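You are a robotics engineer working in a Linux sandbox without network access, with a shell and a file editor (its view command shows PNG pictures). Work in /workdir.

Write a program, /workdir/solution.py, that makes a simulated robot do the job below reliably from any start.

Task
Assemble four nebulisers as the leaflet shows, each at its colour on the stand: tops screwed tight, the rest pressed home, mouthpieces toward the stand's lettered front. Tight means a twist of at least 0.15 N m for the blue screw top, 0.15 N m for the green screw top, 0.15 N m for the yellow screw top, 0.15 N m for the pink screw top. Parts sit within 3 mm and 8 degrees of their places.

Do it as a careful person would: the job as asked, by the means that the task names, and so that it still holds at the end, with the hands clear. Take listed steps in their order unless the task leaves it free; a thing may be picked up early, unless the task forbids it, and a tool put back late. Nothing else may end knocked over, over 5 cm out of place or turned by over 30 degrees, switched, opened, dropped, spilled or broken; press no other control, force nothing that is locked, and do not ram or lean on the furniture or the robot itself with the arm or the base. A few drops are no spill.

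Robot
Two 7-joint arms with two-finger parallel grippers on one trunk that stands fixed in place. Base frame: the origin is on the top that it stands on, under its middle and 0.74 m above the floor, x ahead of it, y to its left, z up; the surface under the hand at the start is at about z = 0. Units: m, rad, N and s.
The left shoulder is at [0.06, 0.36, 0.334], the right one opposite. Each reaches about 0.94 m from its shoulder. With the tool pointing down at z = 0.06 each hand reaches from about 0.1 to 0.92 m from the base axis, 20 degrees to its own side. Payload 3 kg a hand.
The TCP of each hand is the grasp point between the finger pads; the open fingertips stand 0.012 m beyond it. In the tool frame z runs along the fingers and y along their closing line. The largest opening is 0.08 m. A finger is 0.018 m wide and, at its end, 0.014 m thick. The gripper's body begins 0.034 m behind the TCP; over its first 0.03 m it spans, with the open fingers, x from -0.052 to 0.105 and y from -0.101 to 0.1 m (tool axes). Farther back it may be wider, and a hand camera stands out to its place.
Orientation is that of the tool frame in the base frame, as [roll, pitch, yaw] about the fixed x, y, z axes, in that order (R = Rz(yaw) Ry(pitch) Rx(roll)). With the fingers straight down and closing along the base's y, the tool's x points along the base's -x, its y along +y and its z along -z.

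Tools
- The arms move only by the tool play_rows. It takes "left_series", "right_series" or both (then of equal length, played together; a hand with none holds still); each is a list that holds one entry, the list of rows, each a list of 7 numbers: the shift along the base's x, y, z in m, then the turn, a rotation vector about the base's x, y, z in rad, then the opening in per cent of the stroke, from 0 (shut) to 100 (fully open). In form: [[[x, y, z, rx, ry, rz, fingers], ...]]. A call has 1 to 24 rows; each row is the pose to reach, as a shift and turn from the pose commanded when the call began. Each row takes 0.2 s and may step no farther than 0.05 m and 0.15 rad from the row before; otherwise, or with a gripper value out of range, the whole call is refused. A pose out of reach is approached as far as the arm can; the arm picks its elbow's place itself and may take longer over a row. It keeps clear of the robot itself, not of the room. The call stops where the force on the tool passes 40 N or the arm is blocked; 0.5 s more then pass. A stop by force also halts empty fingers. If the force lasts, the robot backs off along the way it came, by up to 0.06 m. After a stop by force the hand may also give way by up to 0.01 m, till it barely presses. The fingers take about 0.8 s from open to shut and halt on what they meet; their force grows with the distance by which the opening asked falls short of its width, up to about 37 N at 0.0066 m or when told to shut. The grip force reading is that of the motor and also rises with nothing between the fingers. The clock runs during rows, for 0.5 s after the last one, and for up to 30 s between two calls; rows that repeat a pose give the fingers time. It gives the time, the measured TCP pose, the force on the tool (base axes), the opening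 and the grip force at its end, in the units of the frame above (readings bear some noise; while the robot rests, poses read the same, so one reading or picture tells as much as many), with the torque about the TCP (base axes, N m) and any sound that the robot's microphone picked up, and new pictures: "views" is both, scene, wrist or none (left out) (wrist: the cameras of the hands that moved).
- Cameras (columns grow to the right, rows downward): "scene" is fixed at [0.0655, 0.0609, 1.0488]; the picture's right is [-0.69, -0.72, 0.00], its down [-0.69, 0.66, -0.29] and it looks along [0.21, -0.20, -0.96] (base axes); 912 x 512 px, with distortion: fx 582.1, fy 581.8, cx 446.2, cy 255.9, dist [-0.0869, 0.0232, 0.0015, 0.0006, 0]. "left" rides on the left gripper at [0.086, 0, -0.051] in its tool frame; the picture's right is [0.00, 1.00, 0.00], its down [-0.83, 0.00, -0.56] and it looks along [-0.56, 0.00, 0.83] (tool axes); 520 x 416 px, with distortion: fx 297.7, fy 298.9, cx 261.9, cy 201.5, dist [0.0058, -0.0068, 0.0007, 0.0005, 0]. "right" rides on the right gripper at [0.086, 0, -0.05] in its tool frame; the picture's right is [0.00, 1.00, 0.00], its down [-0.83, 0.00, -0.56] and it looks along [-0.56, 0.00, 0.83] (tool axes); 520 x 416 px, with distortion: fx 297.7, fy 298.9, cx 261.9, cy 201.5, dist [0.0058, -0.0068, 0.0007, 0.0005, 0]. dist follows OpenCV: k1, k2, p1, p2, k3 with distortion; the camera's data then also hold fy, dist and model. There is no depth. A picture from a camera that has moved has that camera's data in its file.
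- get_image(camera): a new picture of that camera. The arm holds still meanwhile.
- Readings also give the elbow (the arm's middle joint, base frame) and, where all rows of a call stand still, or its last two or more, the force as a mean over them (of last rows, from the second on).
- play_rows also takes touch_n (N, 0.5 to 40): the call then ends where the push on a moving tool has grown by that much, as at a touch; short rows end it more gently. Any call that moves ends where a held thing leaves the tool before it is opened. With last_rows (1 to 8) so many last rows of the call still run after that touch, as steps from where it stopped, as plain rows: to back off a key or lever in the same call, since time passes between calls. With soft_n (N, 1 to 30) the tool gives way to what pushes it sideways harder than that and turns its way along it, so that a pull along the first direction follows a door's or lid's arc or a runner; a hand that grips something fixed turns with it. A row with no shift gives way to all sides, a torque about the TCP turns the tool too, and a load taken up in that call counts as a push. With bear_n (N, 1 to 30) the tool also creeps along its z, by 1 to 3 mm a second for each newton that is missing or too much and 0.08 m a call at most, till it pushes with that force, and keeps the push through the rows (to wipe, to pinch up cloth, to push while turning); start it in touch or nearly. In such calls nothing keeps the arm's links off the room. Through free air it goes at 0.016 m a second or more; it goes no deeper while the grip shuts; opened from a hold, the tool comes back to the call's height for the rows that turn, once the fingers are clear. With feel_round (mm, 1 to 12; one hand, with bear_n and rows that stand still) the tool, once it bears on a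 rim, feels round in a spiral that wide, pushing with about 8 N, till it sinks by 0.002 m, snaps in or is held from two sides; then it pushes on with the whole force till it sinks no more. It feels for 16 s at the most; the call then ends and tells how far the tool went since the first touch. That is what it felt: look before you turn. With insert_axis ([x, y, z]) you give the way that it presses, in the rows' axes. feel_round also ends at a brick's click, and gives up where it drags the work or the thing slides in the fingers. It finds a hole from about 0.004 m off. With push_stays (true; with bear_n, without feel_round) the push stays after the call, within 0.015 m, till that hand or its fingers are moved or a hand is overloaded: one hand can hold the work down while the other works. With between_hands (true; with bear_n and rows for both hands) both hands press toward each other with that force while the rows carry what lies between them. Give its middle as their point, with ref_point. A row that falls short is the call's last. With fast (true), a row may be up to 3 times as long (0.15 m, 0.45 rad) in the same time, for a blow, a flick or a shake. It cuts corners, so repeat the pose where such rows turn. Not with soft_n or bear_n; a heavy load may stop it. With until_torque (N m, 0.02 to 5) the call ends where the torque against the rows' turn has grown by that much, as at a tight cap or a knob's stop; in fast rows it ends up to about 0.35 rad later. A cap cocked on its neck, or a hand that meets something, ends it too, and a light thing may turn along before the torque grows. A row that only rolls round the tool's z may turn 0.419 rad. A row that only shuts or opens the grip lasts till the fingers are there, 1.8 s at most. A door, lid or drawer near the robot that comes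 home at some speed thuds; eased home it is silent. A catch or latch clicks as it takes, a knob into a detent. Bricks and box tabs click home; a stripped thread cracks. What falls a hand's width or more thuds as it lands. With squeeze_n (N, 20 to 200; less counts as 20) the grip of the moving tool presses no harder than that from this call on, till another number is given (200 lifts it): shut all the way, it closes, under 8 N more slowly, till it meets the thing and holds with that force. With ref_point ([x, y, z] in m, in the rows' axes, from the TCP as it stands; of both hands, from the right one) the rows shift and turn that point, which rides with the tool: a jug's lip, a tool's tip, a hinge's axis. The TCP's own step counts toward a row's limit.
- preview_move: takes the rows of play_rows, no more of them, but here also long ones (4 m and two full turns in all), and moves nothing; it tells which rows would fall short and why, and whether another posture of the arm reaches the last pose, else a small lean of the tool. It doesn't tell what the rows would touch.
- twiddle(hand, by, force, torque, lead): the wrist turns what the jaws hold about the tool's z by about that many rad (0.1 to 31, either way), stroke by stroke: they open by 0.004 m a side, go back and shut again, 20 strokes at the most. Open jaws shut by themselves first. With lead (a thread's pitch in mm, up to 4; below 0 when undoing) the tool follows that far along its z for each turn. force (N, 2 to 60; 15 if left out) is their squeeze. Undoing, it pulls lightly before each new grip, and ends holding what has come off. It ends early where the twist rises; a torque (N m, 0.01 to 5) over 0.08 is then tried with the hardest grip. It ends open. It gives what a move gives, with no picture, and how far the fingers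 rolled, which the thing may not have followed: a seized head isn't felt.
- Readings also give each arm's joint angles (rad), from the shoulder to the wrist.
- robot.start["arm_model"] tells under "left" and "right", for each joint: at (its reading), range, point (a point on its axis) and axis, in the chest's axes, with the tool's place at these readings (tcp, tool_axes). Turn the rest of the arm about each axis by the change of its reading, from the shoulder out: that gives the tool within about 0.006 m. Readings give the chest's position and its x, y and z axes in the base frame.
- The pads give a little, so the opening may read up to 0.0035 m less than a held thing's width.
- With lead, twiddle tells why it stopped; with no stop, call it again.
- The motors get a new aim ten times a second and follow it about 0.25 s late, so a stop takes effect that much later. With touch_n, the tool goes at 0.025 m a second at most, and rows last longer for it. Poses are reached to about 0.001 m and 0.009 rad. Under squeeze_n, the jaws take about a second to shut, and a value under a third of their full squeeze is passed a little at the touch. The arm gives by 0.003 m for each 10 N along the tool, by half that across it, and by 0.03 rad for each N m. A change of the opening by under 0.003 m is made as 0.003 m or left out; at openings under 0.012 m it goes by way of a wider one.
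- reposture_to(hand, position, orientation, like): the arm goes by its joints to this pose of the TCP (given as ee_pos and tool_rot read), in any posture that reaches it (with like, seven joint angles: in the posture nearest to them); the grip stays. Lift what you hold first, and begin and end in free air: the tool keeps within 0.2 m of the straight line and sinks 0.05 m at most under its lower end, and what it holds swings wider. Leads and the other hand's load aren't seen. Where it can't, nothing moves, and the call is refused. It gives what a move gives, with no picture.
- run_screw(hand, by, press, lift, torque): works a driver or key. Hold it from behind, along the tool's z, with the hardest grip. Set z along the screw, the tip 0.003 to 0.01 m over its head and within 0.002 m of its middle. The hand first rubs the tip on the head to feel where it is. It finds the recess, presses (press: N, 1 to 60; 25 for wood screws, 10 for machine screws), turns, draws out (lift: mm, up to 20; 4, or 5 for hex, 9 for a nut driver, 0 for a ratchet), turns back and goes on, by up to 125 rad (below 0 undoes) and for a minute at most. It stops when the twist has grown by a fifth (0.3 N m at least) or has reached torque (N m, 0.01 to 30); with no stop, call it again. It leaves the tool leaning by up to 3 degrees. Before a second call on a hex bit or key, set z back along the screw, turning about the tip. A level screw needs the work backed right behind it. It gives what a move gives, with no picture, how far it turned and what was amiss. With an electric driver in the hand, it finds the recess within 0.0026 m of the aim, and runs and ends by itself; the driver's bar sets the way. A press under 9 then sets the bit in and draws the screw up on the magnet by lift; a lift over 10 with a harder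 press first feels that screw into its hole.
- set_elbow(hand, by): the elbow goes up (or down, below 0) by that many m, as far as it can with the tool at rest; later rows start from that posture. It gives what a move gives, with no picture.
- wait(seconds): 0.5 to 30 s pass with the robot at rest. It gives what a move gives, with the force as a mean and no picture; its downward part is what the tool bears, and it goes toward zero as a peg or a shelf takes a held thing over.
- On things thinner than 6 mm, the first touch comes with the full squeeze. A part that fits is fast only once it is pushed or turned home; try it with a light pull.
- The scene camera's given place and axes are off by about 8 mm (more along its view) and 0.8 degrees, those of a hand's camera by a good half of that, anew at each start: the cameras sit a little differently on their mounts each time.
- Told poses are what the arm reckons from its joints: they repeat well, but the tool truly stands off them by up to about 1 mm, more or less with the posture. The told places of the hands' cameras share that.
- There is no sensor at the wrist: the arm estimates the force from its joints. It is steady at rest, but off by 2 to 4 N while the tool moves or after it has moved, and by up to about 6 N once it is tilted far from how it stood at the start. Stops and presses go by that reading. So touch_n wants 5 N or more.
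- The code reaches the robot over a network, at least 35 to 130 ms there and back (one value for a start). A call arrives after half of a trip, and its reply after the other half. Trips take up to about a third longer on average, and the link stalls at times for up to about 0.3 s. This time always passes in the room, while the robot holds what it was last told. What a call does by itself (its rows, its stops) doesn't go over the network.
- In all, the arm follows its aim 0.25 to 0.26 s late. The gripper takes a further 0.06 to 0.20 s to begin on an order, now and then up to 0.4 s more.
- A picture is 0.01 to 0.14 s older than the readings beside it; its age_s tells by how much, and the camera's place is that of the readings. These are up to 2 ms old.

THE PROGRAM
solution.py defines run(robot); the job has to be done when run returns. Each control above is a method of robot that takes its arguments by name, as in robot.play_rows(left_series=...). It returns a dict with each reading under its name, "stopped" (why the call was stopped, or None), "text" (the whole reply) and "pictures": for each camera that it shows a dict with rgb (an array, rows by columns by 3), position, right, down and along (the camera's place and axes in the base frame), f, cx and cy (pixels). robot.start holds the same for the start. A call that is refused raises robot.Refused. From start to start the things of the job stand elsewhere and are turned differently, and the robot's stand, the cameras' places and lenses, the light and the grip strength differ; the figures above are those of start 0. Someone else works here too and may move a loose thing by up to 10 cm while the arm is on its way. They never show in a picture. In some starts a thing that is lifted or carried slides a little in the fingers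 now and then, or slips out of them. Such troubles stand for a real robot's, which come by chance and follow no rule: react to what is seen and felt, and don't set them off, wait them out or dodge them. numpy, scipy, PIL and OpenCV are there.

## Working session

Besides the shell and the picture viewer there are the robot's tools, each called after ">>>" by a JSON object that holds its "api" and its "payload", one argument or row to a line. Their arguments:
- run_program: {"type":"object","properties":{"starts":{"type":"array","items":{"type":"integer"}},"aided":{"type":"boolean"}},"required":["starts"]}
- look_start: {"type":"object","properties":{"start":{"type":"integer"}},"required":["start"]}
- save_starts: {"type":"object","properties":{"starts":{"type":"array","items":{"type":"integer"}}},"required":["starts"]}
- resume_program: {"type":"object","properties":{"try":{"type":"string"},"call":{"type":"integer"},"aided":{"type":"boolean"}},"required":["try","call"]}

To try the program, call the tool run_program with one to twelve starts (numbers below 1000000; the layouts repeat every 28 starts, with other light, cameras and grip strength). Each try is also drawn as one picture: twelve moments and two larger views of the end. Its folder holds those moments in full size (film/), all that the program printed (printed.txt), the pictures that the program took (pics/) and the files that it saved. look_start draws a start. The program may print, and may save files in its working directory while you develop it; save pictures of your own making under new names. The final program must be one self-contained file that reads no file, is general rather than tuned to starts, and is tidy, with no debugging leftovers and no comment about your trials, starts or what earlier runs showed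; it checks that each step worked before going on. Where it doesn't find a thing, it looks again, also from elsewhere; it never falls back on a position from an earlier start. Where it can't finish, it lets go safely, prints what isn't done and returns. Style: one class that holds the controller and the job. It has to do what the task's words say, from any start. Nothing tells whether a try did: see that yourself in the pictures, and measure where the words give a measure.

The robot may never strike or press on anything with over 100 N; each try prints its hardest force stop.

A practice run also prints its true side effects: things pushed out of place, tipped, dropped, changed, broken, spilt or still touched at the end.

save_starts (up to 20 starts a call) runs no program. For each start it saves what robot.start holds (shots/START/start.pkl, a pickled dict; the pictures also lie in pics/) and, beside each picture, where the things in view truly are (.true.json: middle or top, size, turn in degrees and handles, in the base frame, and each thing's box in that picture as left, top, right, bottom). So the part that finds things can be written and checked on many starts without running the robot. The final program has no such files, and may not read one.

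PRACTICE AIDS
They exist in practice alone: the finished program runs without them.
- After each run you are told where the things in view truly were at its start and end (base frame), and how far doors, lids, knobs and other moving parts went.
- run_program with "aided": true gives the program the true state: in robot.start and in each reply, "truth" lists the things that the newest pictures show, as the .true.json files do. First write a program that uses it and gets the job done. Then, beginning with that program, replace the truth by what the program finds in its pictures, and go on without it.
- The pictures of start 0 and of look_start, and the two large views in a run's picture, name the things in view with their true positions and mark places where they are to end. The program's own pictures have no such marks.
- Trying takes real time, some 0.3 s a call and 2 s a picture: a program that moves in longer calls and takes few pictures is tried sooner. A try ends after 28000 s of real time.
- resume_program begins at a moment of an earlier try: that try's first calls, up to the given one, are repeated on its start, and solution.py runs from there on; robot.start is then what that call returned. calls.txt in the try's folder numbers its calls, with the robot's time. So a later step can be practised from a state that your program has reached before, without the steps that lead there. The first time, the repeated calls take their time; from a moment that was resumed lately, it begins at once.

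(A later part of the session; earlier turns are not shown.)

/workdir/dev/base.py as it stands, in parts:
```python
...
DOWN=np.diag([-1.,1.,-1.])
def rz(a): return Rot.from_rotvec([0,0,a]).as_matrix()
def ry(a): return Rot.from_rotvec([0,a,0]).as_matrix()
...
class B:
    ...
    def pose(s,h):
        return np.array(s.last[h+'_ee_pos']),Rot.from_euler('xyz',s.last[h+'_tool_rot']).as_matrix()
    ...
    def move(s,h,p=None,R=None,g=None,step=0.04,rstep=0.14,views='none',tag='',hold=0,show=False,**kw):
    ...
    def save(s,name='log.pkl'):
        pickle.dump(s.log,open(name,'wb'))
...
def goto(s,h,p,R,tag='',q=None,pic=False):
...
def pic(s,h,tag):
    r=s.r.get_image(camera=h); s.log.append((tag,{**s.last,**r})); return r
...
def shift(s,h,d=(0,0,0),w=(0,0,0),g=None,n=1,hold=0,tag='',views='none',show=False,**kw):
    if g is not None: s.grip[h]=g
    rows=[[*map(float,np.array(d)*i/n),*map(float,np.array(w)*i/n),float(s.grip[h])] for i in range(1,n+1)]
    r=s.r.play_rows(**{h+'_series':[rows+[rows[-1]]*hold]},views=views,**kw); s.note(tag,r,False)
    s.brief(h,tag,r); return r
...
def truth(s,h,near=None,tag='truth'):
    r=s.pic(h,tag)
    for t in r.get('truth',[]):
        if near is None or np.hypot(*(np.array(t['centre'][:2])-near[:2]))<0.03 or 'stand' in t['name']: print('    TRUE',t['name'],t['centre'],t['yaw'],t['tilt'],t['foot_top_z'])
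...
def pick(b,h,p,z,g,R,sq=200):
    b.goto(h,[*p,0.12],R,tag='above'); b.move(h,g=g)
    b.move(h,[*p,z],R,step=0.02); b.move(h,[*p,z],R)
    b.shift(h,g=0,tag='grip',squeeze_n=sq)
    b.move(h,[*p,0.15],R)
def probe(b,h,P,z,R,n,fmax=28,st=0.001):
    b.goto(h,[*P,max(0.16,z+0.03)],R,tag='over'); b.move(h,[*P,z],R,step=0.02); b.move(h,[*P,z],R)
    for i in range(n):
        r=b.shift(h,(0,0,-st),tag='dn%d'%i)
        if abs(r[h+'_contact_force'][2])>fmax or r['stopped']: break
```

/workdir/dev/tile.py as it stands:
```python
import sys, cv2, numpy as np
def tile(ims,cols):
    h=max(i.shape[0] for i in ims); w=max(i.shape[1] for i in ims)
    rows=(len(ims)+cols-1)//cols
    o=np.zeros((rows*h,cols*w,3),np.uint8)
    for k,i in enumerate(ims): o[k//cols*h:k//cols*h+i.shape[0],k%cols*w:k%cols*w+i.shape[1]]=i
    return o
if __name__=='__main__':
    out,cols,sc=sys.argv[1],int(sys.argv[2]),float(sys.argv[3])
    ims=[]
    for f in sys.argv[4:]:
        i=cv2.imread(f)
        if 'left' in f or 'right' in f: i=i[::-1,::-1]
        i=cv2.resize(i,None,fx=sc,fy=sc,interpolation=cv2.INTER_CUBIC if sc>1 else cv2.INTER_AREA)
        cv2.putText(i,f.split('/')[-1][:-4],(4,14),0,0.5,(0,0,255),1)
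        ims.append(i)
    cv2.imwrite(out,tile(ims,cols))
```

```bash
cd /workdir && cut -c1-260 runs/014_start1/printed.txt | tail -24
```

```text
   t 120.8 [277.6  97.4  90.7] F [-1.8, 0.2, -0.1] T [0.14, -0.25, 0.04] w 0.0559 0.0 
 right t 122.0 err [ 0.7  0.  -5.1] [ 0.002  0.    -0.   ] F [-0.3, -0.8, 0.9] w 0.0559 q [0.735, 0.426, 0.344, 2.351, -0.36, 0.405, -0.192]
 right t 122.7 err [ 0.2 -1.2 -1. ] [0. 0. 0.] F [0.0, -0.8, -1.3] w 0.0559 q [0.73, 0.412, 0.351, 2.358, -0.351, 0.412, -0.199]
      hand -89.8 [(-90.0, 0.043), (-90.0, 0.076), (-88.0, 0.017)]
  tw 0.05 t 176.2 [277.7  97.9  61.9] F [-0.4, -0.1, -0.6] T [0.08, -0.18, 0.09] w 0.0673 0.0 {'stopped': 'the twist at the wrist rose to the torque asked for', 'fingers rolled': 6.039, 'strokes': 7}
      hand -76.8 [(-90.0, 0.043), (-79.0, 0.072), (-88.0, 0.017)]
  tw 0.10 t 189.9 [277.6  98.   61.6] F [-0.3, -0.3, -0.1] T [0.02, -0.04, -0.2] w 0.0673 0.0 {'stopped': 'the twist at the wrist rose to the torque asked for', 'fingers rolled': 0.035, 'strokes': 2}
      hand -82.3 [(-92.0, 0.043), (-86.0, 0.072), (-88.0, 0.017)]
  tw 0.15 t 204.0 [277.3  97.9  61.4] F [-1.3, 0.0, -1.2] T [0.02, -0.2, -0.03] w 0.0671 0.1 {'stopped': 'the twist at the wrist rose to the torque asked for', 'fingers rolled': 0.035, 'strokes': 2}
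      hand -88.8 [(-94.0, 0.043), (-94.0, 0.072), (-88.0, 0.017)]
  tw 0.20 t 217.5 [277.4  97.9  61.1] F [0.3, -0.2, 0.1] T [-0.04, -0.12, -0.05] w 0.0669 0.0 {'stopped': 'the twist at the wrist rose to the torque asked for', 'fingers rolled': 0.035, 'strokes': 2}
      hand -95.6 [(-98.0, 0.043), (-104.0, 0.072), (-88.0, 0.017)]
  tw 0.25 t 231.4 [277.4  98.   60.7] F [-0.3, -0.1, 0.8] T [-0.01, -0.11, -0.13] w 0.0671 0.1 {'stopped': 'the twist at the wrist rose to the torque asked for', 'fingers rolled': 0.035, 'strokes': 2}
      hand -104.7 [(-106.0, 0.043), (-120.0, 0.072), (-88.0, 0.017)]
  tw 0.30 t 244.9 [277.5  98.4  60.4] F [1.5, 0.2, 0.5] T [-0.02, 0.0, -0.01] w 0.065 0.0 {'stopped': 'the twist at the wrist rose to the torque asked for', 'fingers rolled': 0.035, 'strokes': 2}
      hand -110.1 [(-112.0, 0.043), (-125.0, 0.072), (-88.0, 0.017)]
  tw 0.40 t 258.1 [277.5  98.2  60.2] F [-0.2, 0.1, -0.7] T [-0.01, 0.01, -0.03] w 0.065 0.0 {'stopped': 'the twist at the wrist rose to the torque asked for', 'fingers rolled': 0.035, 'strokes': 2}
      hand -116.9 [(-119.0, 0.043), (-132.0, 0.072), (-88.0, 0.017)]
  tw 0.50 t 271.4 [278.   98.5  59.9] F [-1.1, -0.7, -0.4] T [0.13, -0.1, -0.22] w 0.065 0.0 {'stopped': 'the twist at the wrist rose to the torque asked for', 'fingers rolled': 0.035, 'strokes': 2}
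      hand -124.7 [(-127.0, 0.043), (-140.0, 0.072), (-88.0, 0.017)]
  tw 0.70 t 282.1 [277.8  97.1  59.3] F [1.6, -0.3, -1.1] T [0.14, 0.24, -0.13] w 0.0652 0.1 {'fingers rolled': 2.007, 'strokes': 2}
      hand 120.5 [(-170.0, 0.043), (176.0, 0.072), (-88.0, 0.017)]
  tw 1.00 t 307.3 [277.4  98.5  59.9] F [0.5, 0.2, -0.1] T [-0.06, 0.03, -0.11] w 0.0671 0.1 {'fingers rolled': 2.007, 'strokes': 2}
      hand 126.6 [(155.0, 0.043), (140.0, 0.072), (-88.0, 0.017)]
```

```bash
cd /workdir && cat > dev/e10.py <<'EOF'
def run(robot):
    b=B(robot); h='right'
    P=np.array([0.2777,0.0975])
    p,R=b.pose(h); b.move(h,[*p[:2],0.2],R); b.goto(h,[0.35,-0.3,0.25],DOWN)
    h='left'; R=rz(-1.57)@DOWN
    pick(b,h,(0.355,0.275),0.026,60,R)
    probe(b,h,P,0.079+0.022+0.014,R,22,fmax=32)
    b.truth(h,P); b.shift(h,g=60); b.move(h,[*P,0.2],R); b.truth(h,P)
    b.goto(h,[0.28,0.335,0.12],R,pic=True)
    b.goto(h,[0.28,0.335,0.12],DOWN,pic=True)
    b.goto(h,[0.36,0.335,0.08],ry(-0.6)@DOWN if 0 else rz(np.pi*0.9)@DOWN,pic=True)
    pick(b,h,(0.43,0.455),0.040,85,R)
    probe(b,h,P,0.104+0.036+0.018,R,26,fmax=32)
    b.truth(h,P); b.shift(h,g=85); b.move(h,[*P,0.22],R); b.truth(h,P)
    b.save()
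EOF
cat dev/base.py dev/e10.py > solution.py; python -c "
import json
for t in json.load(open('shots/1/pics/000_scene.true.json')): print(t)
" | grep -i mouth
```

```text
(no output)
```

>>> {"api": "resume_program", "payload": {
  "try": "014_start1",
  "call": 143,
  "aided": true
}}

```text
start 1: the program ran to its end; ended at 334 s after 80 calls; force stops 1, the hardest at 44 N; side effects: none; picture: runs/015_start1/film.png
truly, at the start (base frame, m): nebuliser stand middle [0.277, 0.06, 0.017], turned -88.0 degrees; jet cone middle [0.193, -0.297, 0.019], turned -142.0 degrees; jet cone middle [0.28, 0.455, 0.023], turned -90.0 degrees; jet cone middle [0.355, -0.355, 0.023], turned -90.0 degrees; jet cone middle [0.355, 0.335, 0.023], turned -90.0 degrees; blue nebuliser cup middle [0.355, 0.395, 0.025], turned -90.0 degrees; blue screw top middle [0.43, 0.395, 0.024], turned -90.0 degrees; blue valve chamber middle [0.43, -0.175, 0.024], turned -90.0 degrees; blue mouthpiece middle [0.273, 0.335, 0.03], turned -90.0 degrees; green nebuliser cup middle [0.355, -0.235, 0.025], turned -90.0 degrees; green screw top middle [0.43, -0.295, 0.024], turned -90.0 degrees; green valve chamber middle [0.355, 0.275, 0.024], turned -90.0 degrees; green mouthpiece middle [0.268, -0.174, 0.017], turned 43.0 degrees; yellow nebuliser cup middle [0.43, 0.335, 0.025], turned -90.0 degrees; yellow screw top middle [0.28, 0.395, 0.024], turned -90.0 degrees; yellow valve chamber middle [0.355, -0.175, 0.024], turned -90.0 degrees
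truly, at the end (base frame, m): nebuliser stand middle [0.277, 0.06, 0.017], turned -88.0 degrees; jet cone middle [0.193, -0.297, 0.019], turned -142.0 degrees; jet cone middle [0.28, 0.455, 0.023], turned -90.0 degrees; jet cone middle [0.355, 0.335, 0.023], turned -90.0 degrees; blue nebuliser cup middle [0.355, 0.395, 0.025], turned -90.0 degrees; blue screw top middle [0.43, 0.395, 0.024], turned -90.0 degrees; blue valve chamber middle [0.43, -0.175, 0.024], turned -90.0 degrees; blue mouthpiece middle [0.273, 0.335, 0.03], turned -90.0 degrees; green nebuliser cup middle [0.277, 0.098, 0.043], turned -112.0 degrees; green screw top middle [0.277, 0.098, 0.072], turned -125.0 degrees; green valve chamber middle [0.277, 0.098, 0.097], turned -89.0 degrees; green mouthpiece middle [0.268, -0.174, 0.017], turned 43.0 degrees; yellow nebuliser cup middle [0.43, 0.335, 0.025], turned -90.0 degrees; yellow screw top middle [0.28, 0.395, 0.024], turned -90.0 degrees; yellow valve chamber middle [0.355, -0.175, 0.024], turned -90.0 degrees; yellow infant mask middle [0.43, -0.355, 0.027], turned -90.0 degrees
-0.6, -3.3, 0.8] T [0.37, -0.01, 0.02] w 0.0 32.1 {'stops so far': '1, the hardest at 44 N'}
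  dn14 t 323.1 [278.1  97.6 142.8] F [0.2, -2.6, 0.4] T [0.29, 0.13, 0.01] w 0.0 31.5 {'stops so far': '1, the hardest at 44 N'}
  dn15 t 323.9 [278.2  97.7 142.7] F [0.4, -2.6, 0.4] T [0.35, 0.15, -0.03] w 0.0 31.8 {'stops so far': '1, the hardest at 44 N'}
  dn16 t 324.6 [278.1  97.5 141. ] F [0.4, -2.6, 1.8] T [0.41, 0.11, 0.0] w 0.0 32.7 {'stops so far': '1, the hardest at 44 N'}
  dn17 t 325.4 [278.   97.5 140.1] F [0.5, -2.5, 1.0] T [0.45, 0.1, 0.01] w 0.0 32.1 {'stops so far': '1, the hardest at 44 N'}
  dn18 t 326.2 [278.1  97.3 139.1] F [-0.3, -2.4, 0.7] T [0.35, 0.0, -0.06] w 0.0 31.6 {'stops so far': '1, the hardest at 44 N'}
  dn19 t 327.2 [278.1  97.5 138.1] F [-0.6, -1.4, -0.1] T [0.27, -0.01, 0.05] w 0.0 31.7 {'stops so far': '1, the hardest at 44 N'}
  dn20 t 327.9 [278.   97.6 137. ] F [-0.9, -1.9, 1.1] T [0.25, -0.07, -0.07] w 0.0 32.1 {'stops so far': '1, the hardest at 44 N'}
  dn21 t 328.7 [277.7  97.5 136. ] F [-0.8, -2.4, -0.4] T [0.3, -0.02, 0.04] w 0.0 31.8 {'stops so far': '1, the hardest at 44 N'}
  dn22 t 329.4 [277.8  97.6 134.7] F [-1.5, -2.6, 0.3] T [0.34, -0.09, 0.09] w 0.0 31.7 {'stops so far': '1, the hardest at 44 N'}
  dn23 t 330.2 [278.   97.6 133.7] F [-1.6, -3.7, 1.9] T [0.38, -0.12, 0.05] w 0.0 32.3 {'stops so far': '1, the hardest at 44 N'}
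  dn24 t 331.0 [277.8  97.5 132.9] F [-0.9, -3.6, 2.0] T [0.47, 0.06, 0.15] w 0.0 31.7 {'stops so far': '1, the hardest at 44 N'}
  dn25 t 331.7 [278.2  97.4 131.9] F [-1.0, -3.4, 1.7] T [0.45, 0.01, 0.18] w 0.0 31.8 {'stops so far': '1, the hardest at 44 N'}
    TRUE nebuliser stand [0.277, 0.06, 0.017] -88.0 0 [0.0, 0.035]
    TRUE green nebuliser cup [0.277, 0.098, 0.043] -112.0 0 [0.022, 0.063]
    TRUE green screw top [0.277, 0.098, 0.072] -125.0 0 [0.052, 0.092]
    TRUE green valve chamber [0.277, 0.098, 0.097] -89.0 0 [0.078, 0.117]
   t 333.2 [278.3  97.4 131.8] F [-0.8, -3.6, 1.8] T [0.42, 0.03, 0.14] w 0.068 0.1 {'stops so far': '1, the hardest at 44 N'}
 left t 334.3 err [-0.8  0.6  0.9] [ 0.005  -0.0016 -0.0006] F [-1.4, -2.0, -1.3] w 0.068 q [0.276, -0.572, 0.674, 2.841, 0.471, 0.827, -1.037]
    TRUE nebuliser stand [0.277, 0.06, 0.017] -88.0 0 [0.0, 0.035]
    TRUE green nebuliser cup [0.277, 0.098, 0.043] -112.0 0 [0.022, 0.063]
    TRUE green screw top [0.277, 0.098, 0.072] -125.0 0 [0.052, 0.092]
    TRUE green valve chamber [0.277, 0.098, 0.097] -89.0 0 [0.078, 0.117]
```

```bash
cd /workdir && cut -c1-170 runs/015_start1/printed.txt | grep -v '^ left\|^ right' | tail -75
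```

```text
above left dt 3.0 err [-0.7 -0.4 -0.2] [-0.002  -0.0036  0.0034] q [-0.62 -0.39  1.14  2.96  0.82  0.49 -1.84] dq [-0.05 -0.04  0.07 -0.01  0.08  0.03 -0.05]
  grip t 257.2 [354.9 275.2  25.7] F [-0.5, -2.0, -0.8] T [0.15, -0.08, 0.05] w 0.0329 40.9 
over left dt 1.6 err [ 0.1 -0.3  0. ] [ 0.      0.0016 -0.0026] q [-0.01 -0.47  1.04  2.86  0.7   0.65 -1.18] dq [-0.02 -0.01  0.02 -0.    0.02  0.01 -0.02]
  dn0 t 263.4 [277.5  98.  114.8] F [-0.6, -2.1, -0.5] T [0.26, -0.19, 0.15] w 0.0329 40.7 
  dn1 t 264.2 [278.   97.9 113.1] F [-0.4, -3.4, -0.1] T [0.32, -0.05, 0.1] w 0.0329 41.1 
  dn2 t 264.9 [277.6  97.8 111.9] F [-0.9, -2.7, 1.2] T [0.26, -0.17, 0.04] w 0.0329 41.2 
  dn3 t 265.7 [277.5  97.8 110.8] F [-1.1, -2.8, 0.3] T [0.26, -0.29, 0.03] w 0.0329 41.0 
  dn4 t 266.4 [277.6  97.9 109.6] F [-0.9, -2.0, 0.7] T [0.23, -0.16, 0.04] w 0.0329 40.7 
  dn5 t 267.2 [277.6  97.8 108.8] F [-0.7, -2.8, 0.7] T [0.37, -0.17, 0.05] w 0.0329 40.9 
  dn6 t 268.0 [277.8  97.6 108.1] F [-0.5, -2.1, 0.1] T [0.33, -0.22, 0.19] w 0.0329 40.4 
  dn7 t 268.8 [277.4  97.8 107. ] F [-1.5, -2.1, 0.2] T [0.29, -0.31, 0.13] w 0.0329 40.8 
  dn8 t 269.5 [277.6  97.6 106.2] F [-2.6, -1.5, -0.1] T [0.24, -0.37, 0.13] w 0.0329 40.5 
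  dn9 t 270.3 [277.4  97.7 105. ] F [-2.6, -1.8, -0.6] T [0.32, -0.17, 0.22] w 0.0329 41.2 
  dn10 t 271.0 [277.4  97.7 104. ] F [-1.9, -1.7, -0.6] T [0.26, -0.04, 0.25] w 0.0329 40.9 
  dn11 t 271.8 [277.5  97.5 102.9] F [-1.5, -1.9, -0.6] T [0.22, -0.18, 0.23] w 0.0329 41.1 
  dn12 t 272.5 [277.5  98.1 101.8] F [-1.6, -2.7, -1.1] T [0.32, -0.18, 0.21] w 0.0329 40.6 
  dn13 t 273.3 [277.3  97.9 101.8] F [-1.5, -2.7, -1.2] T [0.33, -0.17, 0.2] w 0.0329 41.0 
  dn14 t 274.1 [277.4  97.5 100.8] F [-1.6, -0.5, 3.8] T [0.04, -0.11, 0.21] w 0.0329 40.5 
  dn15 t 274.8 [277.5  97.4 100.7] F [-2.2, 1.0, 6.9] T [0.07, -0.08, 0.19] w 0.0329 41.4 
  dn16 t 275.6 [277.8  97.2 100.6] F [-5.7, 3.6, 16.9] T [0.32, 0.03, 0.17] w 0.0329 40.3 
  dn17 t 276.4 [277.6  97.8  99.5] F [-10.3, 9.5, 24.3] T [0.19, 0.0, 0.04] w 0.0329 40.7 {'heard': 'snap'}
  dn18 t 277.1 [277.6  97.8  99.5] F [-10.7, 9.9, 27.7] T [0.18, -0.05, 0.05] w 0.0329 41.0 
  dn19 t 278.0 [277.4  97.8  99.2] F [-2.6, 1.1, 4.6] T [-0.03, -0.18, 0.17] w 0.0329 41.2 {'stopped': 'stopped in row 1 (left hand): the force on the tool passed its lim
    TRUE nebuliser stand [0.277, 0.06, 0.017] -88.0 0 [0.0, 0.035]
    TRUE green nebuliser cup [0.278, 0.098, 0.043] -112.0 0 [0.022, 0.063]
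    TRUE green screw top [0.278, 0.098, 0.072] -125.0 0 [0.052, 0.092]
    TRUE green valve chamber [0.278, 0.098, 0.097] -89.0 0 [0.078, 0.117]
   t 279.8 [277.3  97.9  99.1] F [-1.3, -1.6, 0.1] T [0.11, -0.08, 0.2] w 0.0479 0.2 {'stops so far': '1, the hardest at 44 N'}
    TRUE nebuliser stand [0.277, 0.06, 0.017] -88.0 0 [0.0, 0.035]
    TRUE green nebuliser cup [0.277, 0.098, 0.043] -112.0 0 [0.022, 0.063]
    TRUE green screw top [0.277, 0.098, 0.072] -125.0 0 [0.052, 0.092]
    TRUE green valve chamber [0.277, 0.098, 0.097] -89.0 0 [0.078, 0.117]
above left dt 4.2 err [-0.1  0.  -0.3] [-0.002   0.0016 -0.0046] q [-0.33 -0.03  0.08  2.79  0.01  0.38 -1.83] dq [-0.12 -0.    0.12 -0.    0.01  0.   -0.01]
  grip t 306.9 [429.7 454.9  40.2] F [0.2, -2.5, -0.1] T [0.32, 0.02, 0.02] w 0.0521 40.8 {'stops so far': '1, the hardest at 44 N'}
##  | time: 308.0 | left_ee_pos: [0.4302, 0.455, 0.1495] | left_tool_rot: [3.136, 0.0, 1.565] | left_contact_force: [-0.6, -2.5, -2.6] | left_torque: [0.13, 0.06, 0.01] |
over left dt 1.9 err [-0.3 -0.3  0. ] [ 0.     -0.0016  0.0014] q [ 0.23 -0.48  0.75  2.87  0.51  0.7  -1.05] dq [ 0.01  0.   -0.01  0.   -0.01 -0.    0.01]
  dn0 t 312.4 [277.4  97.4 156.9] F [-1.0, -1.3, 1.4] T [0.06, -0.1, 0.08] w 0.0 31.4 {'stops so far': '1, the hardest at 44 N'}
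  dn1 t 313.2 [277.5  97.4 156. ] F [-1.4, -0.7, 2.0] T [0.13, -0.11, 0.05] w 0.0 31.8 {'stops so far': '1, the hardest at 44 N'}
  dn2 t 313.9 [278.2  97.3 155.2] F [-1.6, -3.6, 0.3] T [0.36, -0.16, 0.11] w 0.0 31.9 {'stops so far': '1, the hardest at 44 N'}
  dn3 t 314.7 [278.1  97.4 154.2] F [-0.7, -3.1, 0.3] T [0.28, -0.13, 0.15] w 0.0 31.6 {'stops so far': '1, the hardest at 44 N'}
  dn4 t 315.5 [278.1  97.3 153.3] F [-0.8, -3.6, -0.2] T [0.32, -0.1, 0.17] w 0.0 31.6 {'stops so far': '1, the hardest at 44 N'}
  dn5 t 316.2 [278.1  97.3 152.3] F [-1.2, -2.2, 0.1] T [0.22, -0.17, 0.14] w 0.0 31.7 {'stops so far': '1, the hardest at 44 N'}
  dn6 t 317.0 [278.2  97.5 151. ] F [-0.8, -3.5, -0.3] T [0.4, -0.14, 0.12] w 0.0 31.6 {'stops so far': '1, the hardest at 44 N'}
  dn7 t 317.8 [278.1  97.6 150.1] F [0.4, -3.4, -0.4] T [0.41, -0.02, 0.1] w 0.0 32.0 {'stops so far': '1, the hardest at 44 N'}
  dn8 t 318.6 [278.1  97.5 148.8] F [0.5, -2.1, -0.4] T [0.38, 0.1, -0.03] w 0.0 32.2 {'stops so far': '1, the hardest at 44 N'}
  dn9 t 319.3 [278.2  97.5 147.9] F [-0.3, -2.3, 0.3] T [0.4, 0.01, 0.03] w 0.0 31.8 {'stops so far': '1, the hardest at 44 N'}
  dn10 t 320.1 [278.2  97.6 146.8] F [0.8, -2.3, 1.2] T [0.32, 0.15, 0.13] w 0.0 32.7 {'stops so far': '1, the hardest at 44 N'}
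  dn11 t 320.9 [278.2  97.5 146. ] F [-0.3, -2.6, 0.6] T [0.31, 0.07, 0.06] w 0.0 32.3 {'stops so far': '1, the hardest at 44 N'}
  dn12 t 321.6 [278.1  97.4 144.8] F [-0.4, -1.9, 0.9] T [0.17, 0.03, 0.07] w 0.0 31.6 {'stops so far': '1, the hardest at 44 N'}
  dn13 t 322.4 [278.1  97.9 143.5] F [-0.6, -3.3, 0.8] T [0.37, -0.01, 0.02] w 0.0 32.1 {'stops so far': '1, the hardest at 44 N'}
  dn14 t 323.1 [278.1  97.6 142.8] F [0.2, -2.6, 0.4] T [0.29, 0.13, 0.01] w 0.0 31.5 {'stops so far': '1, the hardest at 44 N'}
  dn15 t 323.9 [278.2  97.7 142.7] F [0.4, -2.6, 0.4] T [0.35, 0.15, -0.03] w 0.0 31.8 {'stops so far': '1, the hardest at 44 N'}
  dn16 t 324.6 [278.1  97.5 141. ] F [0.4, -2.6, 1.8] T [0.41, 0.11, 0.0] w 0.0 32.7 {'stops so far': '1, the hardest at 44 N'}
  dn17 t 325.4 [278.   97.5 140.1] F [0.5, -2.5, 1.0] T [0.45, 0.1, 0.01] w 0.0 32.1 {'stops so far': '1, the hardest at 44 N'}
  dn18 t 326.2 [278.1  97.3 139.1] F [-0.3, -2.4, 0.7] T [0.35, 0.0, -0.06] w 0.0 31.6 {'stops so far': '1, the hardest at 44 N'}
  dn19 t 327.2 [278.1  97.5 138.1] F [-0.6, -1.4, -0.1] T [0.27, -0.01, 0.05] w 0.0 31.7 {'stops so far': '1, the hardest at 44 N'}
  dn20 t 327.9 [278.   97.6 137. ] F [-0.9, -1.9, 1.1] T [0.25, -0.07, -0.07] w 0.0 32.1 {'stops so far': '1, the hardest at 44 N'}
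  dn21 t 328.7 [277.7  97.5 136. ] F [-0.8, -2.4, -0.4] T [0.3, -0.02, 0.04] w 0.0 31.8 {'stops so far': '1, the hardest at 44 N'}
  dn22 t 329.4 [277.8  97.6 134.7] F [-1.5, -2.6, 0.3] T [0.34, -0.09, 0.09] w 0.0 31.7 {'stops so far': '1, the hardest at 44 N'}
  dn23 t 330.2 [278.   97.6 133.7] F [-1.6, -3.7, 1.9] T [0.38, -0.12, 0.05] w 0.0 32.3 {'stops so far': '1, the hardest at 44 N'}
  dn24 t 331.0 [277.8  97.5 132.9] F [-0.9, -3.6, 2.0] T [0.47, 0.06, 0.15] w 0.0 31.7 {'stops so far': '1, the hardest at 44 N'}
  dn25 t 331.7 [278.2  97.4 131.9] F [-1.0, -3.4, 1.7] T [0.45, 0.01, 0.18] w 0.0 31.8 {'stops so far': '1, the hardest at 44 N'}
    TRUE nebuliser stand [0.277, 0.06, 0.017] -88.0 0 [0.0, 0.035]
    TRUE green nebuliser cup [0.277, 0.098, 0.043] -112.0 0 [0.022, 0.063]
    TRUE green screw top [0.277, 0.098, 0.072] -125.0 0 [0.052, 0.092]
    TRUE green valve chamber [0.277, 0.098, 0.097] -89.0 0 [0.078, 0.117]
   t 333.2 [278.3  97.4 131.8] F [-0.8, -3.6, 1.8] T [0.42, 0.03, 0.14] w 0.068 0.1 {'stops so far': '1, the hardest at 44 N'}
    TRUE nebuliser stand [0.277, 0.06, 0.017] -88.0 0 [0.0, 0.035]
    TRUE green nebuliser cup [0.277, 0.098, 0.043] -112.0 0 [0.022, 0.063]
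    TRUE green screw top [0.277, 0.098, 0.072] -125.0 0 [0.052, 0.092]
    TRUE green valve chamber [0.277, 0.098, 0.097] -89.0 0 [0.078, 0.117]
```

```bash
cd /workdir && grep -n 'time: 308' runs/015_start1/printed.txt | sed 's/left_joint.*chest axes//' | cut -c1-900; grep -A3 'grip t 306' runs/015_start1/printed.txt | tail -2 | cut -c1-200; ls runs/015_start1/pics | grep png; python dev/tile.py dev/a.png 3 1.0 $(ls runs/015_start1/pics/*left.png | tail -7)
```

```text
50:##  | time: 308.0 | left_ee_pos: [0.4302, 0.455, 0.1495] | left_tool_rot: [3.136, 0.0, 1.565] | left_contact_force: [-0.6, -2.5, -2.6] | left_torque: [0.13, 0.06, 0.01] | left_grip_width: 0.0222 | left_finger_force: 0.0 | : [[1.0, 0.0, 0.0], [0.0, 1.0, 0.0], [0.0, 0.0, 1.0]] | stops so far: 1, the hardest at 44 N | stopped in row 3 (left hand): the held thing left the tool; the commanded pose is now the measured one
 left t 308.0 err [ 0.2  0.  -0.5] [-0.     -0.0056 -0.0066] F [-0.6, -2.5, -2.6] w 0.0222 q [-0.466, -0.131, 0.229, 2.786, 0.066, 0.48, -1.873]
over left dt 1.9 err [-0.3 -0.3  0. ] [ 0.     -0.0016  0.0014] q [ 0.23 -0.48  0.75  2.87  0.51  0.7  -1.05] dq [ 0.01  0.   -0.01  0.   -0.01 -0.    0.01]
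172_right.png
206_left.png
209_left.png
211_left.png
214_left.png
216_left.png
254_left.png
257_left.png
```

View /workdir/dev/a.png

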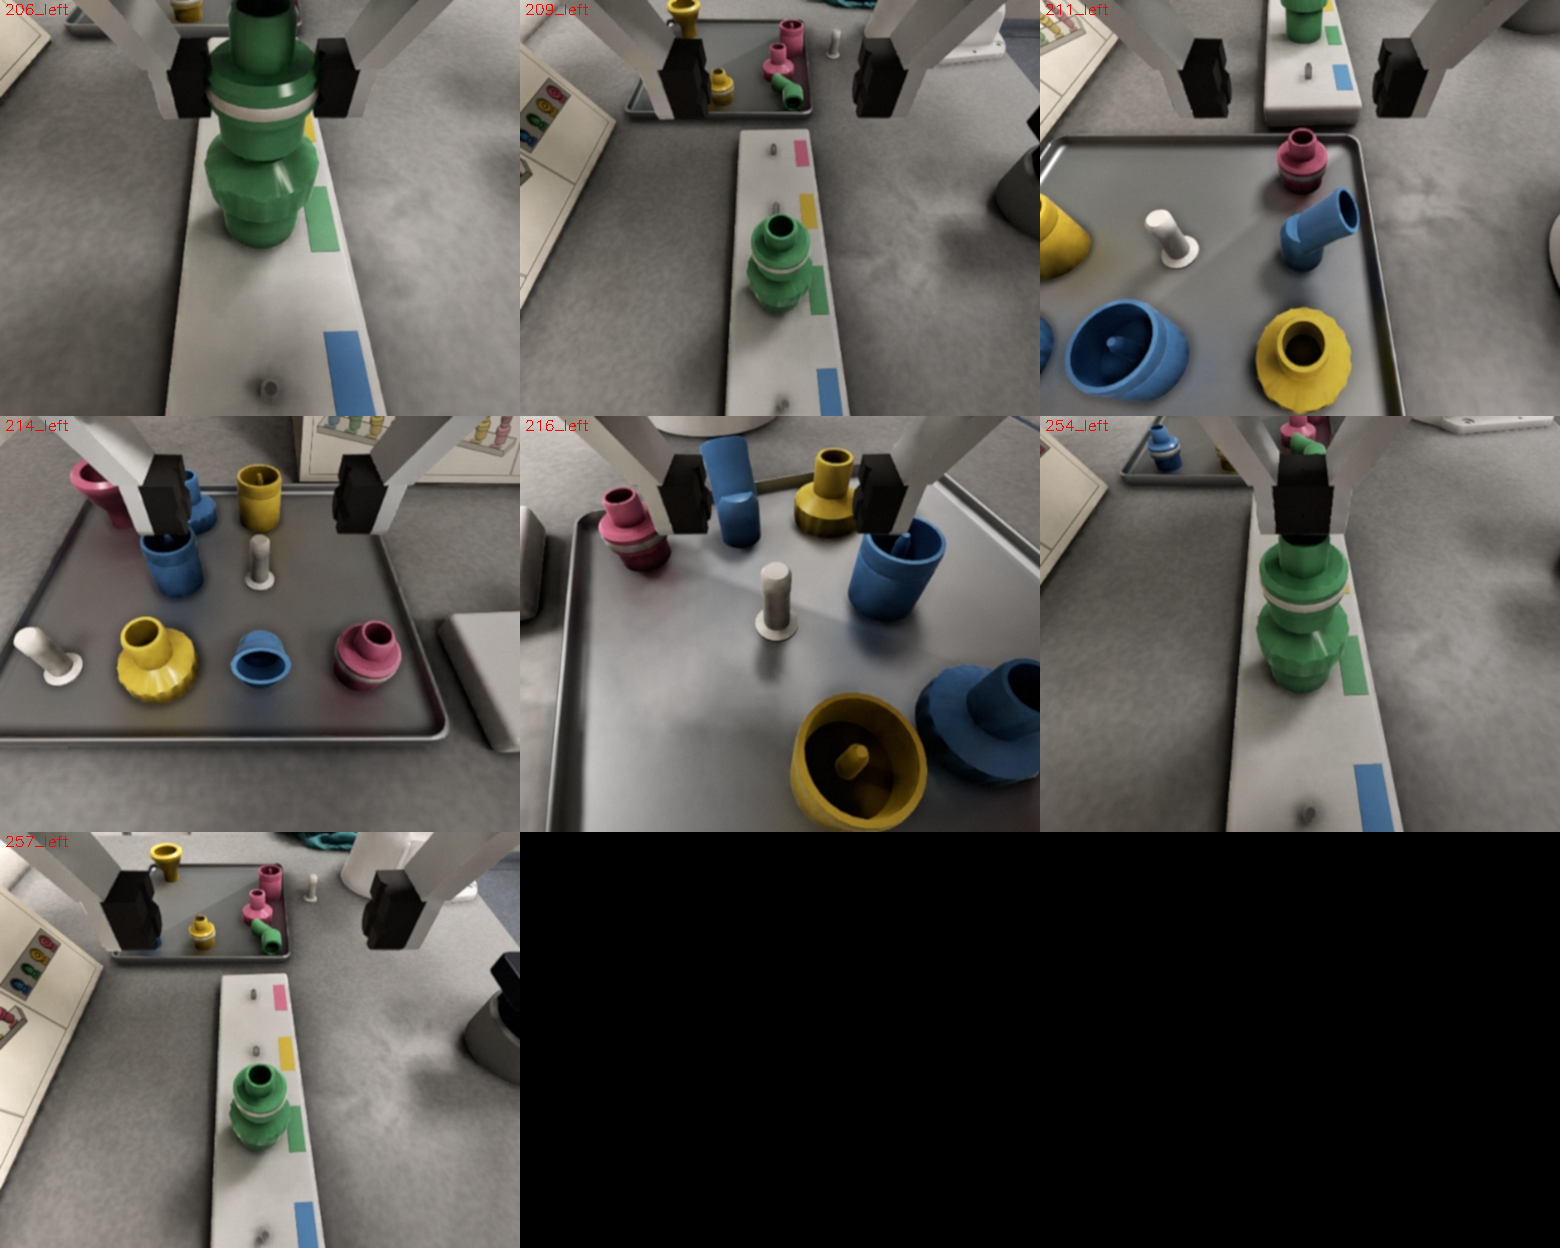

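View /workdir/runs/015_start1/film.png

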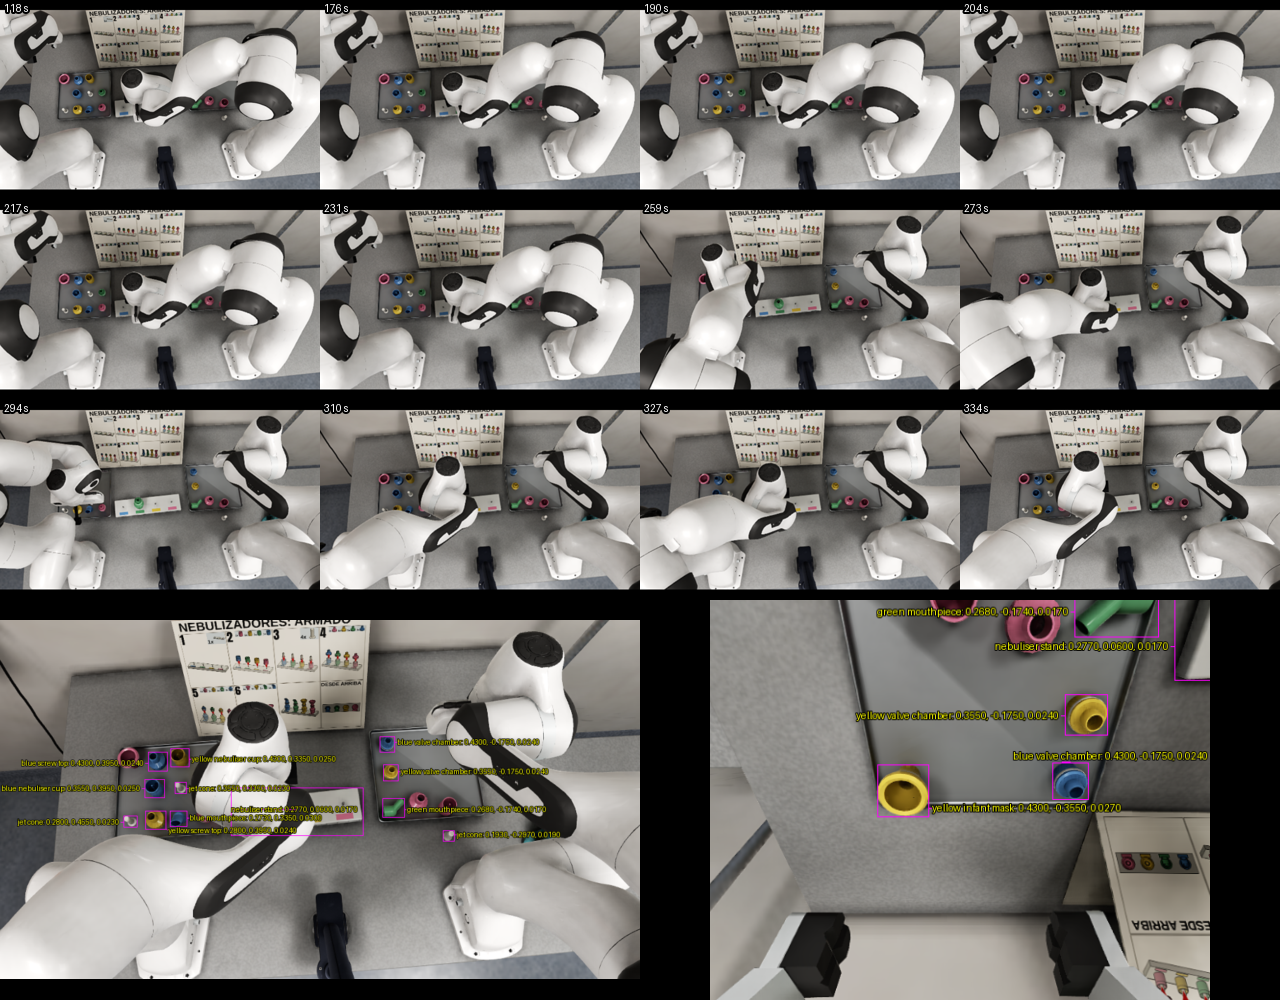

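```bash
cd /workdir && cat > dev/e11.py <<'EOF'
def run(robot):
    b=B(robot)
    P=np.array([0.2777,0.0975])
    h='left'; R=rz(-1.57)@DOWN
    pick(b,h,(0.43,0.455),0.047,85,R); b.pic(h,'held')
    z=0.104+0.043
    b.goto(h,[*P,z+0.04],R,tag='over',pic=True); b.move(h,[*P,z+0.018],R); b.move(h,[*P,z+0.018],R)
    b.shift(h,(0,0,-0.022),n=4,touch_n=6,tag='touch')
    b.shift(h,hold=14,bear_n=29,soft_n=4,tag='press',views='wrist')
    b.truth(h,P); b.shift(h,g=85,tag='open'); b.move(h,[*P,0.22],R); b.truth(h,P)
    # the mouthpiece on the blue peg stack is tried later; look at it closely now
    for yaw,t in ((-1.57,0.5),(1.57,0.5),(0.8,0.3),(-0.8,0.3)):
        Rv=rz(yaw)@ry(-t)@DOWN
        along=Rv@np.array([-0.562,0,0.827]); c=np.array([0.275,0.335,0.03])-along*0.17
        b.goto(h,c-Rv@np.array([0.086,0,-0.05])+[0,0,0.05],Rv,tag='mp',pic=True)
    b.save()
EOF
cat dev/base.py dev/e11.py > solution.py; sed -n 205,212p runs/015_start1/calls.txt
```

```text
205 320.9 s play_rows
206 321.6 s play_rows
207 322.4 s play_rows
208 323.1 s play_rows
209 323.9 s play_rows
210 324.6 s play_rows
211 325.4 s play_rows
212 326.2 s play_rows
```

>>> {"api": "resume_program", "payload": {
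  "try": "015_start1",
  "call": 208,
  "aided": true
}}

```text
start 1: the program ran to its end; ended at 348 s after 21 calls; force stops 2, the hardest at 51 N; side effects: none; picture: runs/016_start1/film.png
truly, at the start (base frame, m): nebuliser stand middle [0.277, 0.06, 0.017], turned -88.0 degrees; jet cone middle [0.193, -0.297, 0.019], turned -142.0 degrees; jet cone middle [0.28, 0.455, 0.023], turned -90.0 degrees; jet cone middle [0.355, -0.355, 0.023], turned -90.0 degrees; jet cone middle [0.355, 0.335, 0.023], turned -90.0 degrees; blue nebuliser cup middle [0.355, 0.395, 0.025], turned -90.0 degrees; blue screw top middle [0.43, 0.395, 0.024], turned -90.0 degrees; blue valve chamber middle [0.43, -0.175, 0.024], turned -90.0 degrees; blue mouthpiece middle [0.273, 0.335, 0.03], turned -90.0 degrees; green nebuliser cup middle [0.355, -0.235, 0.025], turned -90.0 degrees; green screw top middle [0.43, -0.295, 0.024], turned -90.0 degrees; green valve chamber middle [0.355, 0.275, 0.024], turned -90.0 degrees; green mouthpiece middle [0.268, -0.174, 0.017], turned 43.0 degrees; yellow nebuliser cup middle [0.43, 0.335, 0.025], turned -90.0 degrees; yellow screw top middle [0.28, 0.395, 0.024], turned -90.0 degrees; yellow valve chamber middle [0.355, -0.175, 0.024], turned -90.0 degrees
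truly, at the end (base frame, m): nebuliser stand middle [0.422, 0.298, 0.017], turned -70.0 degrees; jet cone middle [0.193, -0.297, 0.019], turned -142.0 degrees; jet cone middle [0.28, 0.659, 0.023], turned -80.0 degrees; jet cone middle [0.373, 0.551, 0.023], turned -77.0 degrees; blue nebuliser cup middle [0.361, 0.613, 0.025], turned -85.0 degrees; blue screw top middle [0.437, 0.622, 0.024], turned -82.0 degrees; blue valve chamber middle [0.43, -0.175, 0.024], turned -90.0 degrees; blue mouthpiece middle [0.291, 0.541, 0.03], turned -81.0 degrees; green nebuliser cup middle [0.411, 0.334, 0.043], turned -96.0 degrees; green screw top middle [0.411, 0.334, 0.072], turned -111.0 degrees; green valve chamber middle [0.411, 0.334, 0.097], turned -83.0 degrees; green mouthpiece middle [0.268, -0.174, 0.017], turned 43.0 degrees; yellow nebuliser cup middle [0.446, 0.566, 0.025], turned -82.0 degrees; yellow screw top middle [0.289, 0.6, 0.024], turned -80.0 degrees; yellow valve chamber middle [0.355, -0.175, 0.024], turned -90.0 degrees; yellow infant mask middle [0.43, -0.355, 0.027], turned -90.0 degrees
 | right_joint angles: [0.08, -0.728, 0.143, 2.95, 0.119, 0.916, 0.113] | right_elbow: [-0.09, -0.36, 0.624] | left joints allow a turn about the tool's z of: [1.745, -3.84] | chest position: [0.0, 0.0, 0.334] | chest axes: [[1.0, 0.0, 0.0], [0.0, 1.0, 0.0001], [0.0, -0.0001, 1.0]] | stops so far: 2, the hardest at 51 N | stopped in row 5 (left hand): the force on the tool passed its limit at 51 N (the readings are from after the stop); the commanded pose is now the measured one
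 left t 328.7 err [  9.  -38.5  50.1] [-0.052  -0.0065 -0.0034] F [-0.1, 0.0, 3.4] w 0.068 q [-0.37, 0.058, 0.222, 2.775, 0.131, 0.314, -1.847]
 left t 329.6 err [-1.1 -0.5 -0.6] [ 0.009   0.0016 -0.0006] F [-0.8, -3.9, -0.3] w 0.068 q [-0.333, 0.241, 0.054, 2.752, -0.141, 0.148, -1.712]
  grip t 331.0 [428.7 454.7  46.5] F [-0.2, -4.1, -0.7] T [0.57, -0.04, 0.15] w 0.0 31.7 {'stops so far': '2, the hardest at 51 N'}
 left t 332.2 err [-0.2 -0.2  0. ] [ 0.     -0.0046 -0.0006] F [1.5, -2.1, -1.0] w 0.0 q [-0.38, -0.131, 0.138, 2.786, 0.042, 0.482, -1.854]
over left dt 1.9 err [-0.2 -0.6 -0.7] [ 0.     -0.0036 -0.0006] q [ 0.25 -0.46  0.73  2.87  0.49  0.69 -1.04] dq [ 0.    0.    0.    0.   -0.   -0.01  0.  ]
 left t 334.9 err [0.2 1.  0.6] [-0.002  -0.0016 -0.0006] F [-1.1, -2.0, -0.6] w 0.0 q [0.23, -0.384, 0.756, 2.887, 0.478, 0.592, -1.028]
 left t 335.6 err [-0.4 -0.1  0.5] [-0.      0.0086 -0.0006] F [-0.8, -2.5, -0.1] w 0.0 q [0.23, -0.379, 0.752, 2.882, 0.476, 0.602, -1.03]
  touch t 337.1 [277.8  97.  143.2] F [0.6, -1.3, -0.5] T [0.07, 0.23, 0.06] w 0.0 32.4 {'stops so far': '2, the hardest at 51 N'}
  press t 340.6 [277.6  98.4  63.1] F [0.4, -1.6, 0.7] T [0.29, 0.04, 0.11] w 0.0 31.4 {'stops so far': '2, the hardest at 51 N'}
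    TRUE nebuliser stand [0.422, 0.298, 0.017] -70.0 0 [0.0, 0.035]
  open t 342.2 [277.7  98.5  63.1] F [0.4, -1.6, 0.7] T [0.3, 0.03, 0.11] w 0.0676 0.1 {'stops so far': '2, the hardest at 51 N'}
 left t 343.9 err [ 0.1 -0.6  0. ] [ 0.002  -0.0016 -0.0026] F [1.1, -1.6, -0.6] w 0.0676 q [0.283, -0.562, 0.667, 2.841, 0.464, 0.817, -1.031]
    TRUE nebuliser stand [0.422, 0.298, 0.017] -70.0 0 [0.0, 0.035]
mp no ik
mp left dt 4.0 err [-0.3  0.   0.2] [ 0.005   0.0031 -0.0027] q [ 1.49 -0.8  -1.04  2.99 -1.05  1.37 -3.33] dq [-0.03  0.04  0.04  0.    0.03 -0.04 -0.02]
mp REFUSED it found no way there; nothing moved [-0.65 -0.63  0.97  2.92 -2.61 -0.51 -2.53]
mp REFUSED it found no way there; nothing moved [ 0.8  -0.67 -0.8   3.    2.55 -0.47 -3.36]
```

```bash
cd /workdir; cut -c1-250 runs/016_start1/printed.txt | grep -v '^ left\|^ right' | tail -40;  python dev/tile.py dev/a.png 3 1.0 $(ls runs/016_start1/pics/*left.png | tail -9)
```

```text
## above | time: 325.8 | left_ee_pos: [0.4366, 0.372, 0.1299] | left_tool_rot: [-3.136, 0.031, 1.569] | left_contact_force: [-2.0, -4.4, 1.1] | left_torque: [0.53, -0.28, 0.14] | left_grip_width: 0.0 | left_finger_force: 31.5 | left_joint angles: [-0
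above left dt 1.8 err [  6.6 -83.    9.9] [-0.031   0.0056 -0.0027] q [-0.33 -0.03  0.08  2.79  0.01  0.38 -1.83] dq [ 0.07 -0.05  0.16  0.01  0.11  0.04  0.12]
##  | time: 328.7 | left_ee_pos: [0.439, 0.4165, 0.0971] | left_tool_rot: [3.135, 0.052, 1.568] | left_contact_force: [-0.1, 0.0, 3.4] | left_torque: [0.03, -0.1, 0.06] | left_grip_width: 0.068 | left_finger_force: 0.0 | left_joint angles: [-0.37, 0.
  grip t 331.0 [428.7 454.7  46.5] F [-0.2, -4.1, -0.7] T [0.57, -0.04, 0.15] w 0.0 31.7 {'stops so far': '2, the hardest at 51 N'}
over left dt 1.9 err [-0.2 -0.6 -0.7] [ 0.     -0.0036 -0.0006] q [ 0.25 -0.46  0.73  2.87  0.49  0.69 -1.04] dq [ 0.    0.    0.    0.   -0.   -0.01  0.  ]
  touch t 337.1 [277.8  97.  143.2] F [0.6, -1.3, -0.5] T [0.07, 0.23, 0.06] w 0.0 32.4 {'stops so far': '2, the hardest at 51 N'}
  press t 340.6 [277.6  98.4  63.1] F [0.4, -1.6, 0.7] T [0.29, 0.04, 0.11] w 0.0 31.4 {'stops so far': '2, the hardest at 51 N'}
    TRUE nebuliser stand [0.422, 0.298, 0.017] -70.0 0 [0.0, 0.035]
  open t 342.2 [277.7  98.5  63.1] F [0.4, -1.6, 0.7] T [0.3, 0.03, 0.11] w 0.0676 0.1 {'stops so far': '2, the hardest at 51 N'}
    TRUE nebuliser stand [0.422, 0.298, 0.017] -70.0 0 [0.0, 0.035]
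mp no ik
mp left dt 4.0 err [-0.3  0.   0.2] [ 0.005   0.0031 -0.0027] q [ 1.49 -0.8  -1.04  2.99 -1.05  1.37 -3.33] dq [-0.03  0.04  0.04  0.    0.03 -0.04 -0.02]
mp REFUSED it found no way there; nothing moved [-0.65 -0.63  0.97  2.92 -2.61 -0.51 -2.53]
mp REFUSED it found no way there; nothing moved [ 0.8  -0.67 -0.8   3.    2.55 -0.47 -3.36]
```

View /workdir/dev/a.png

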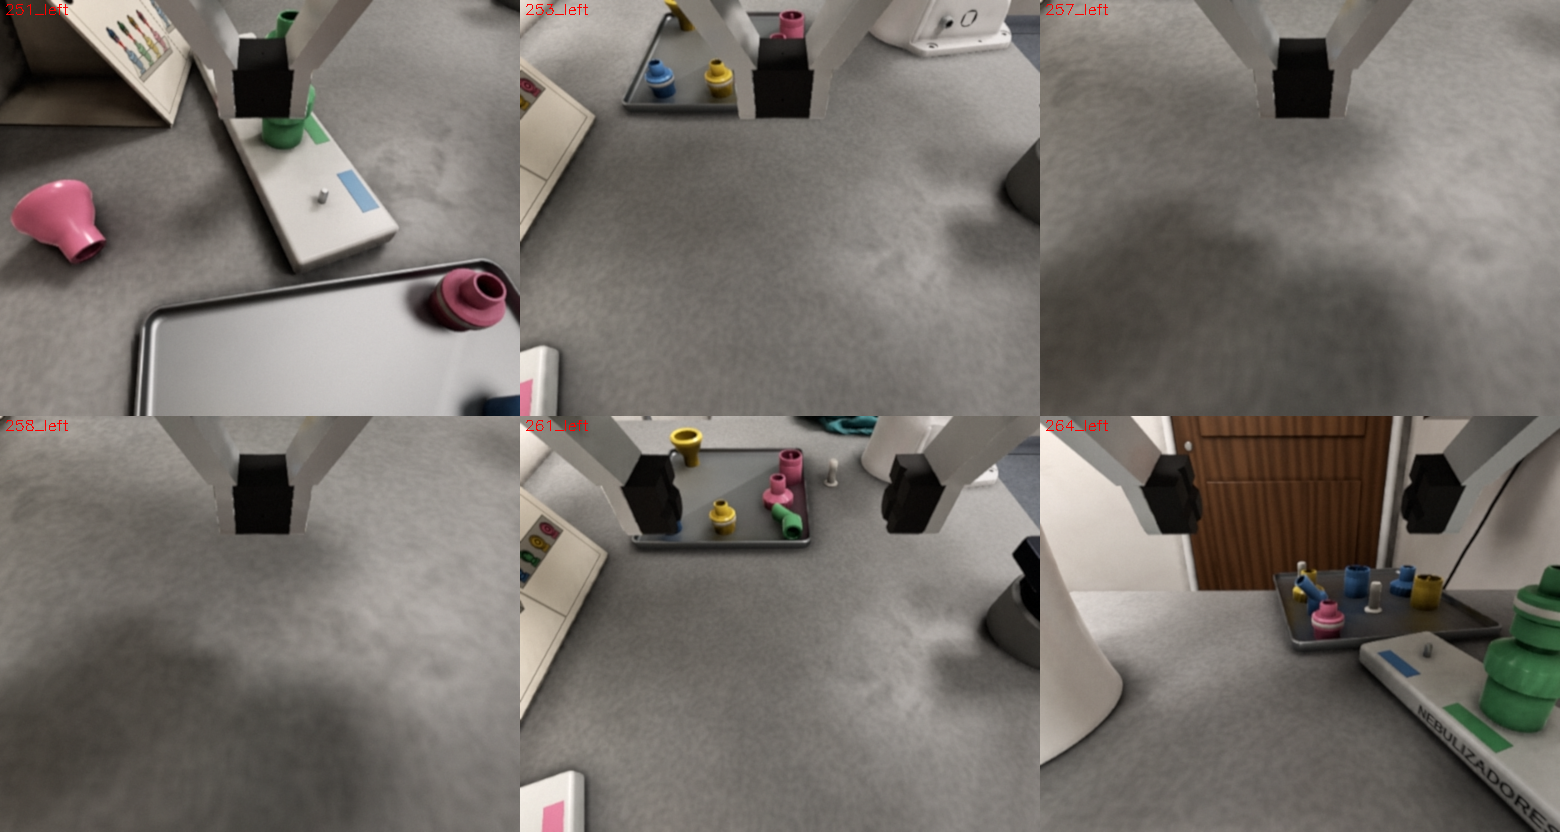

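```bash
cd /workdir && awk '$2>277 && $2<290' runs/015_start1/calls.txt
```

```text
173 277.1 s play_rows
174 278.0 s play_rows
175 278.0 s get_image
176 279.8 s play_rows
177 281.0 s play_rows
178 281.1 s get_image
179 286.1 s reposture_to
180 286.1 s get_image
```

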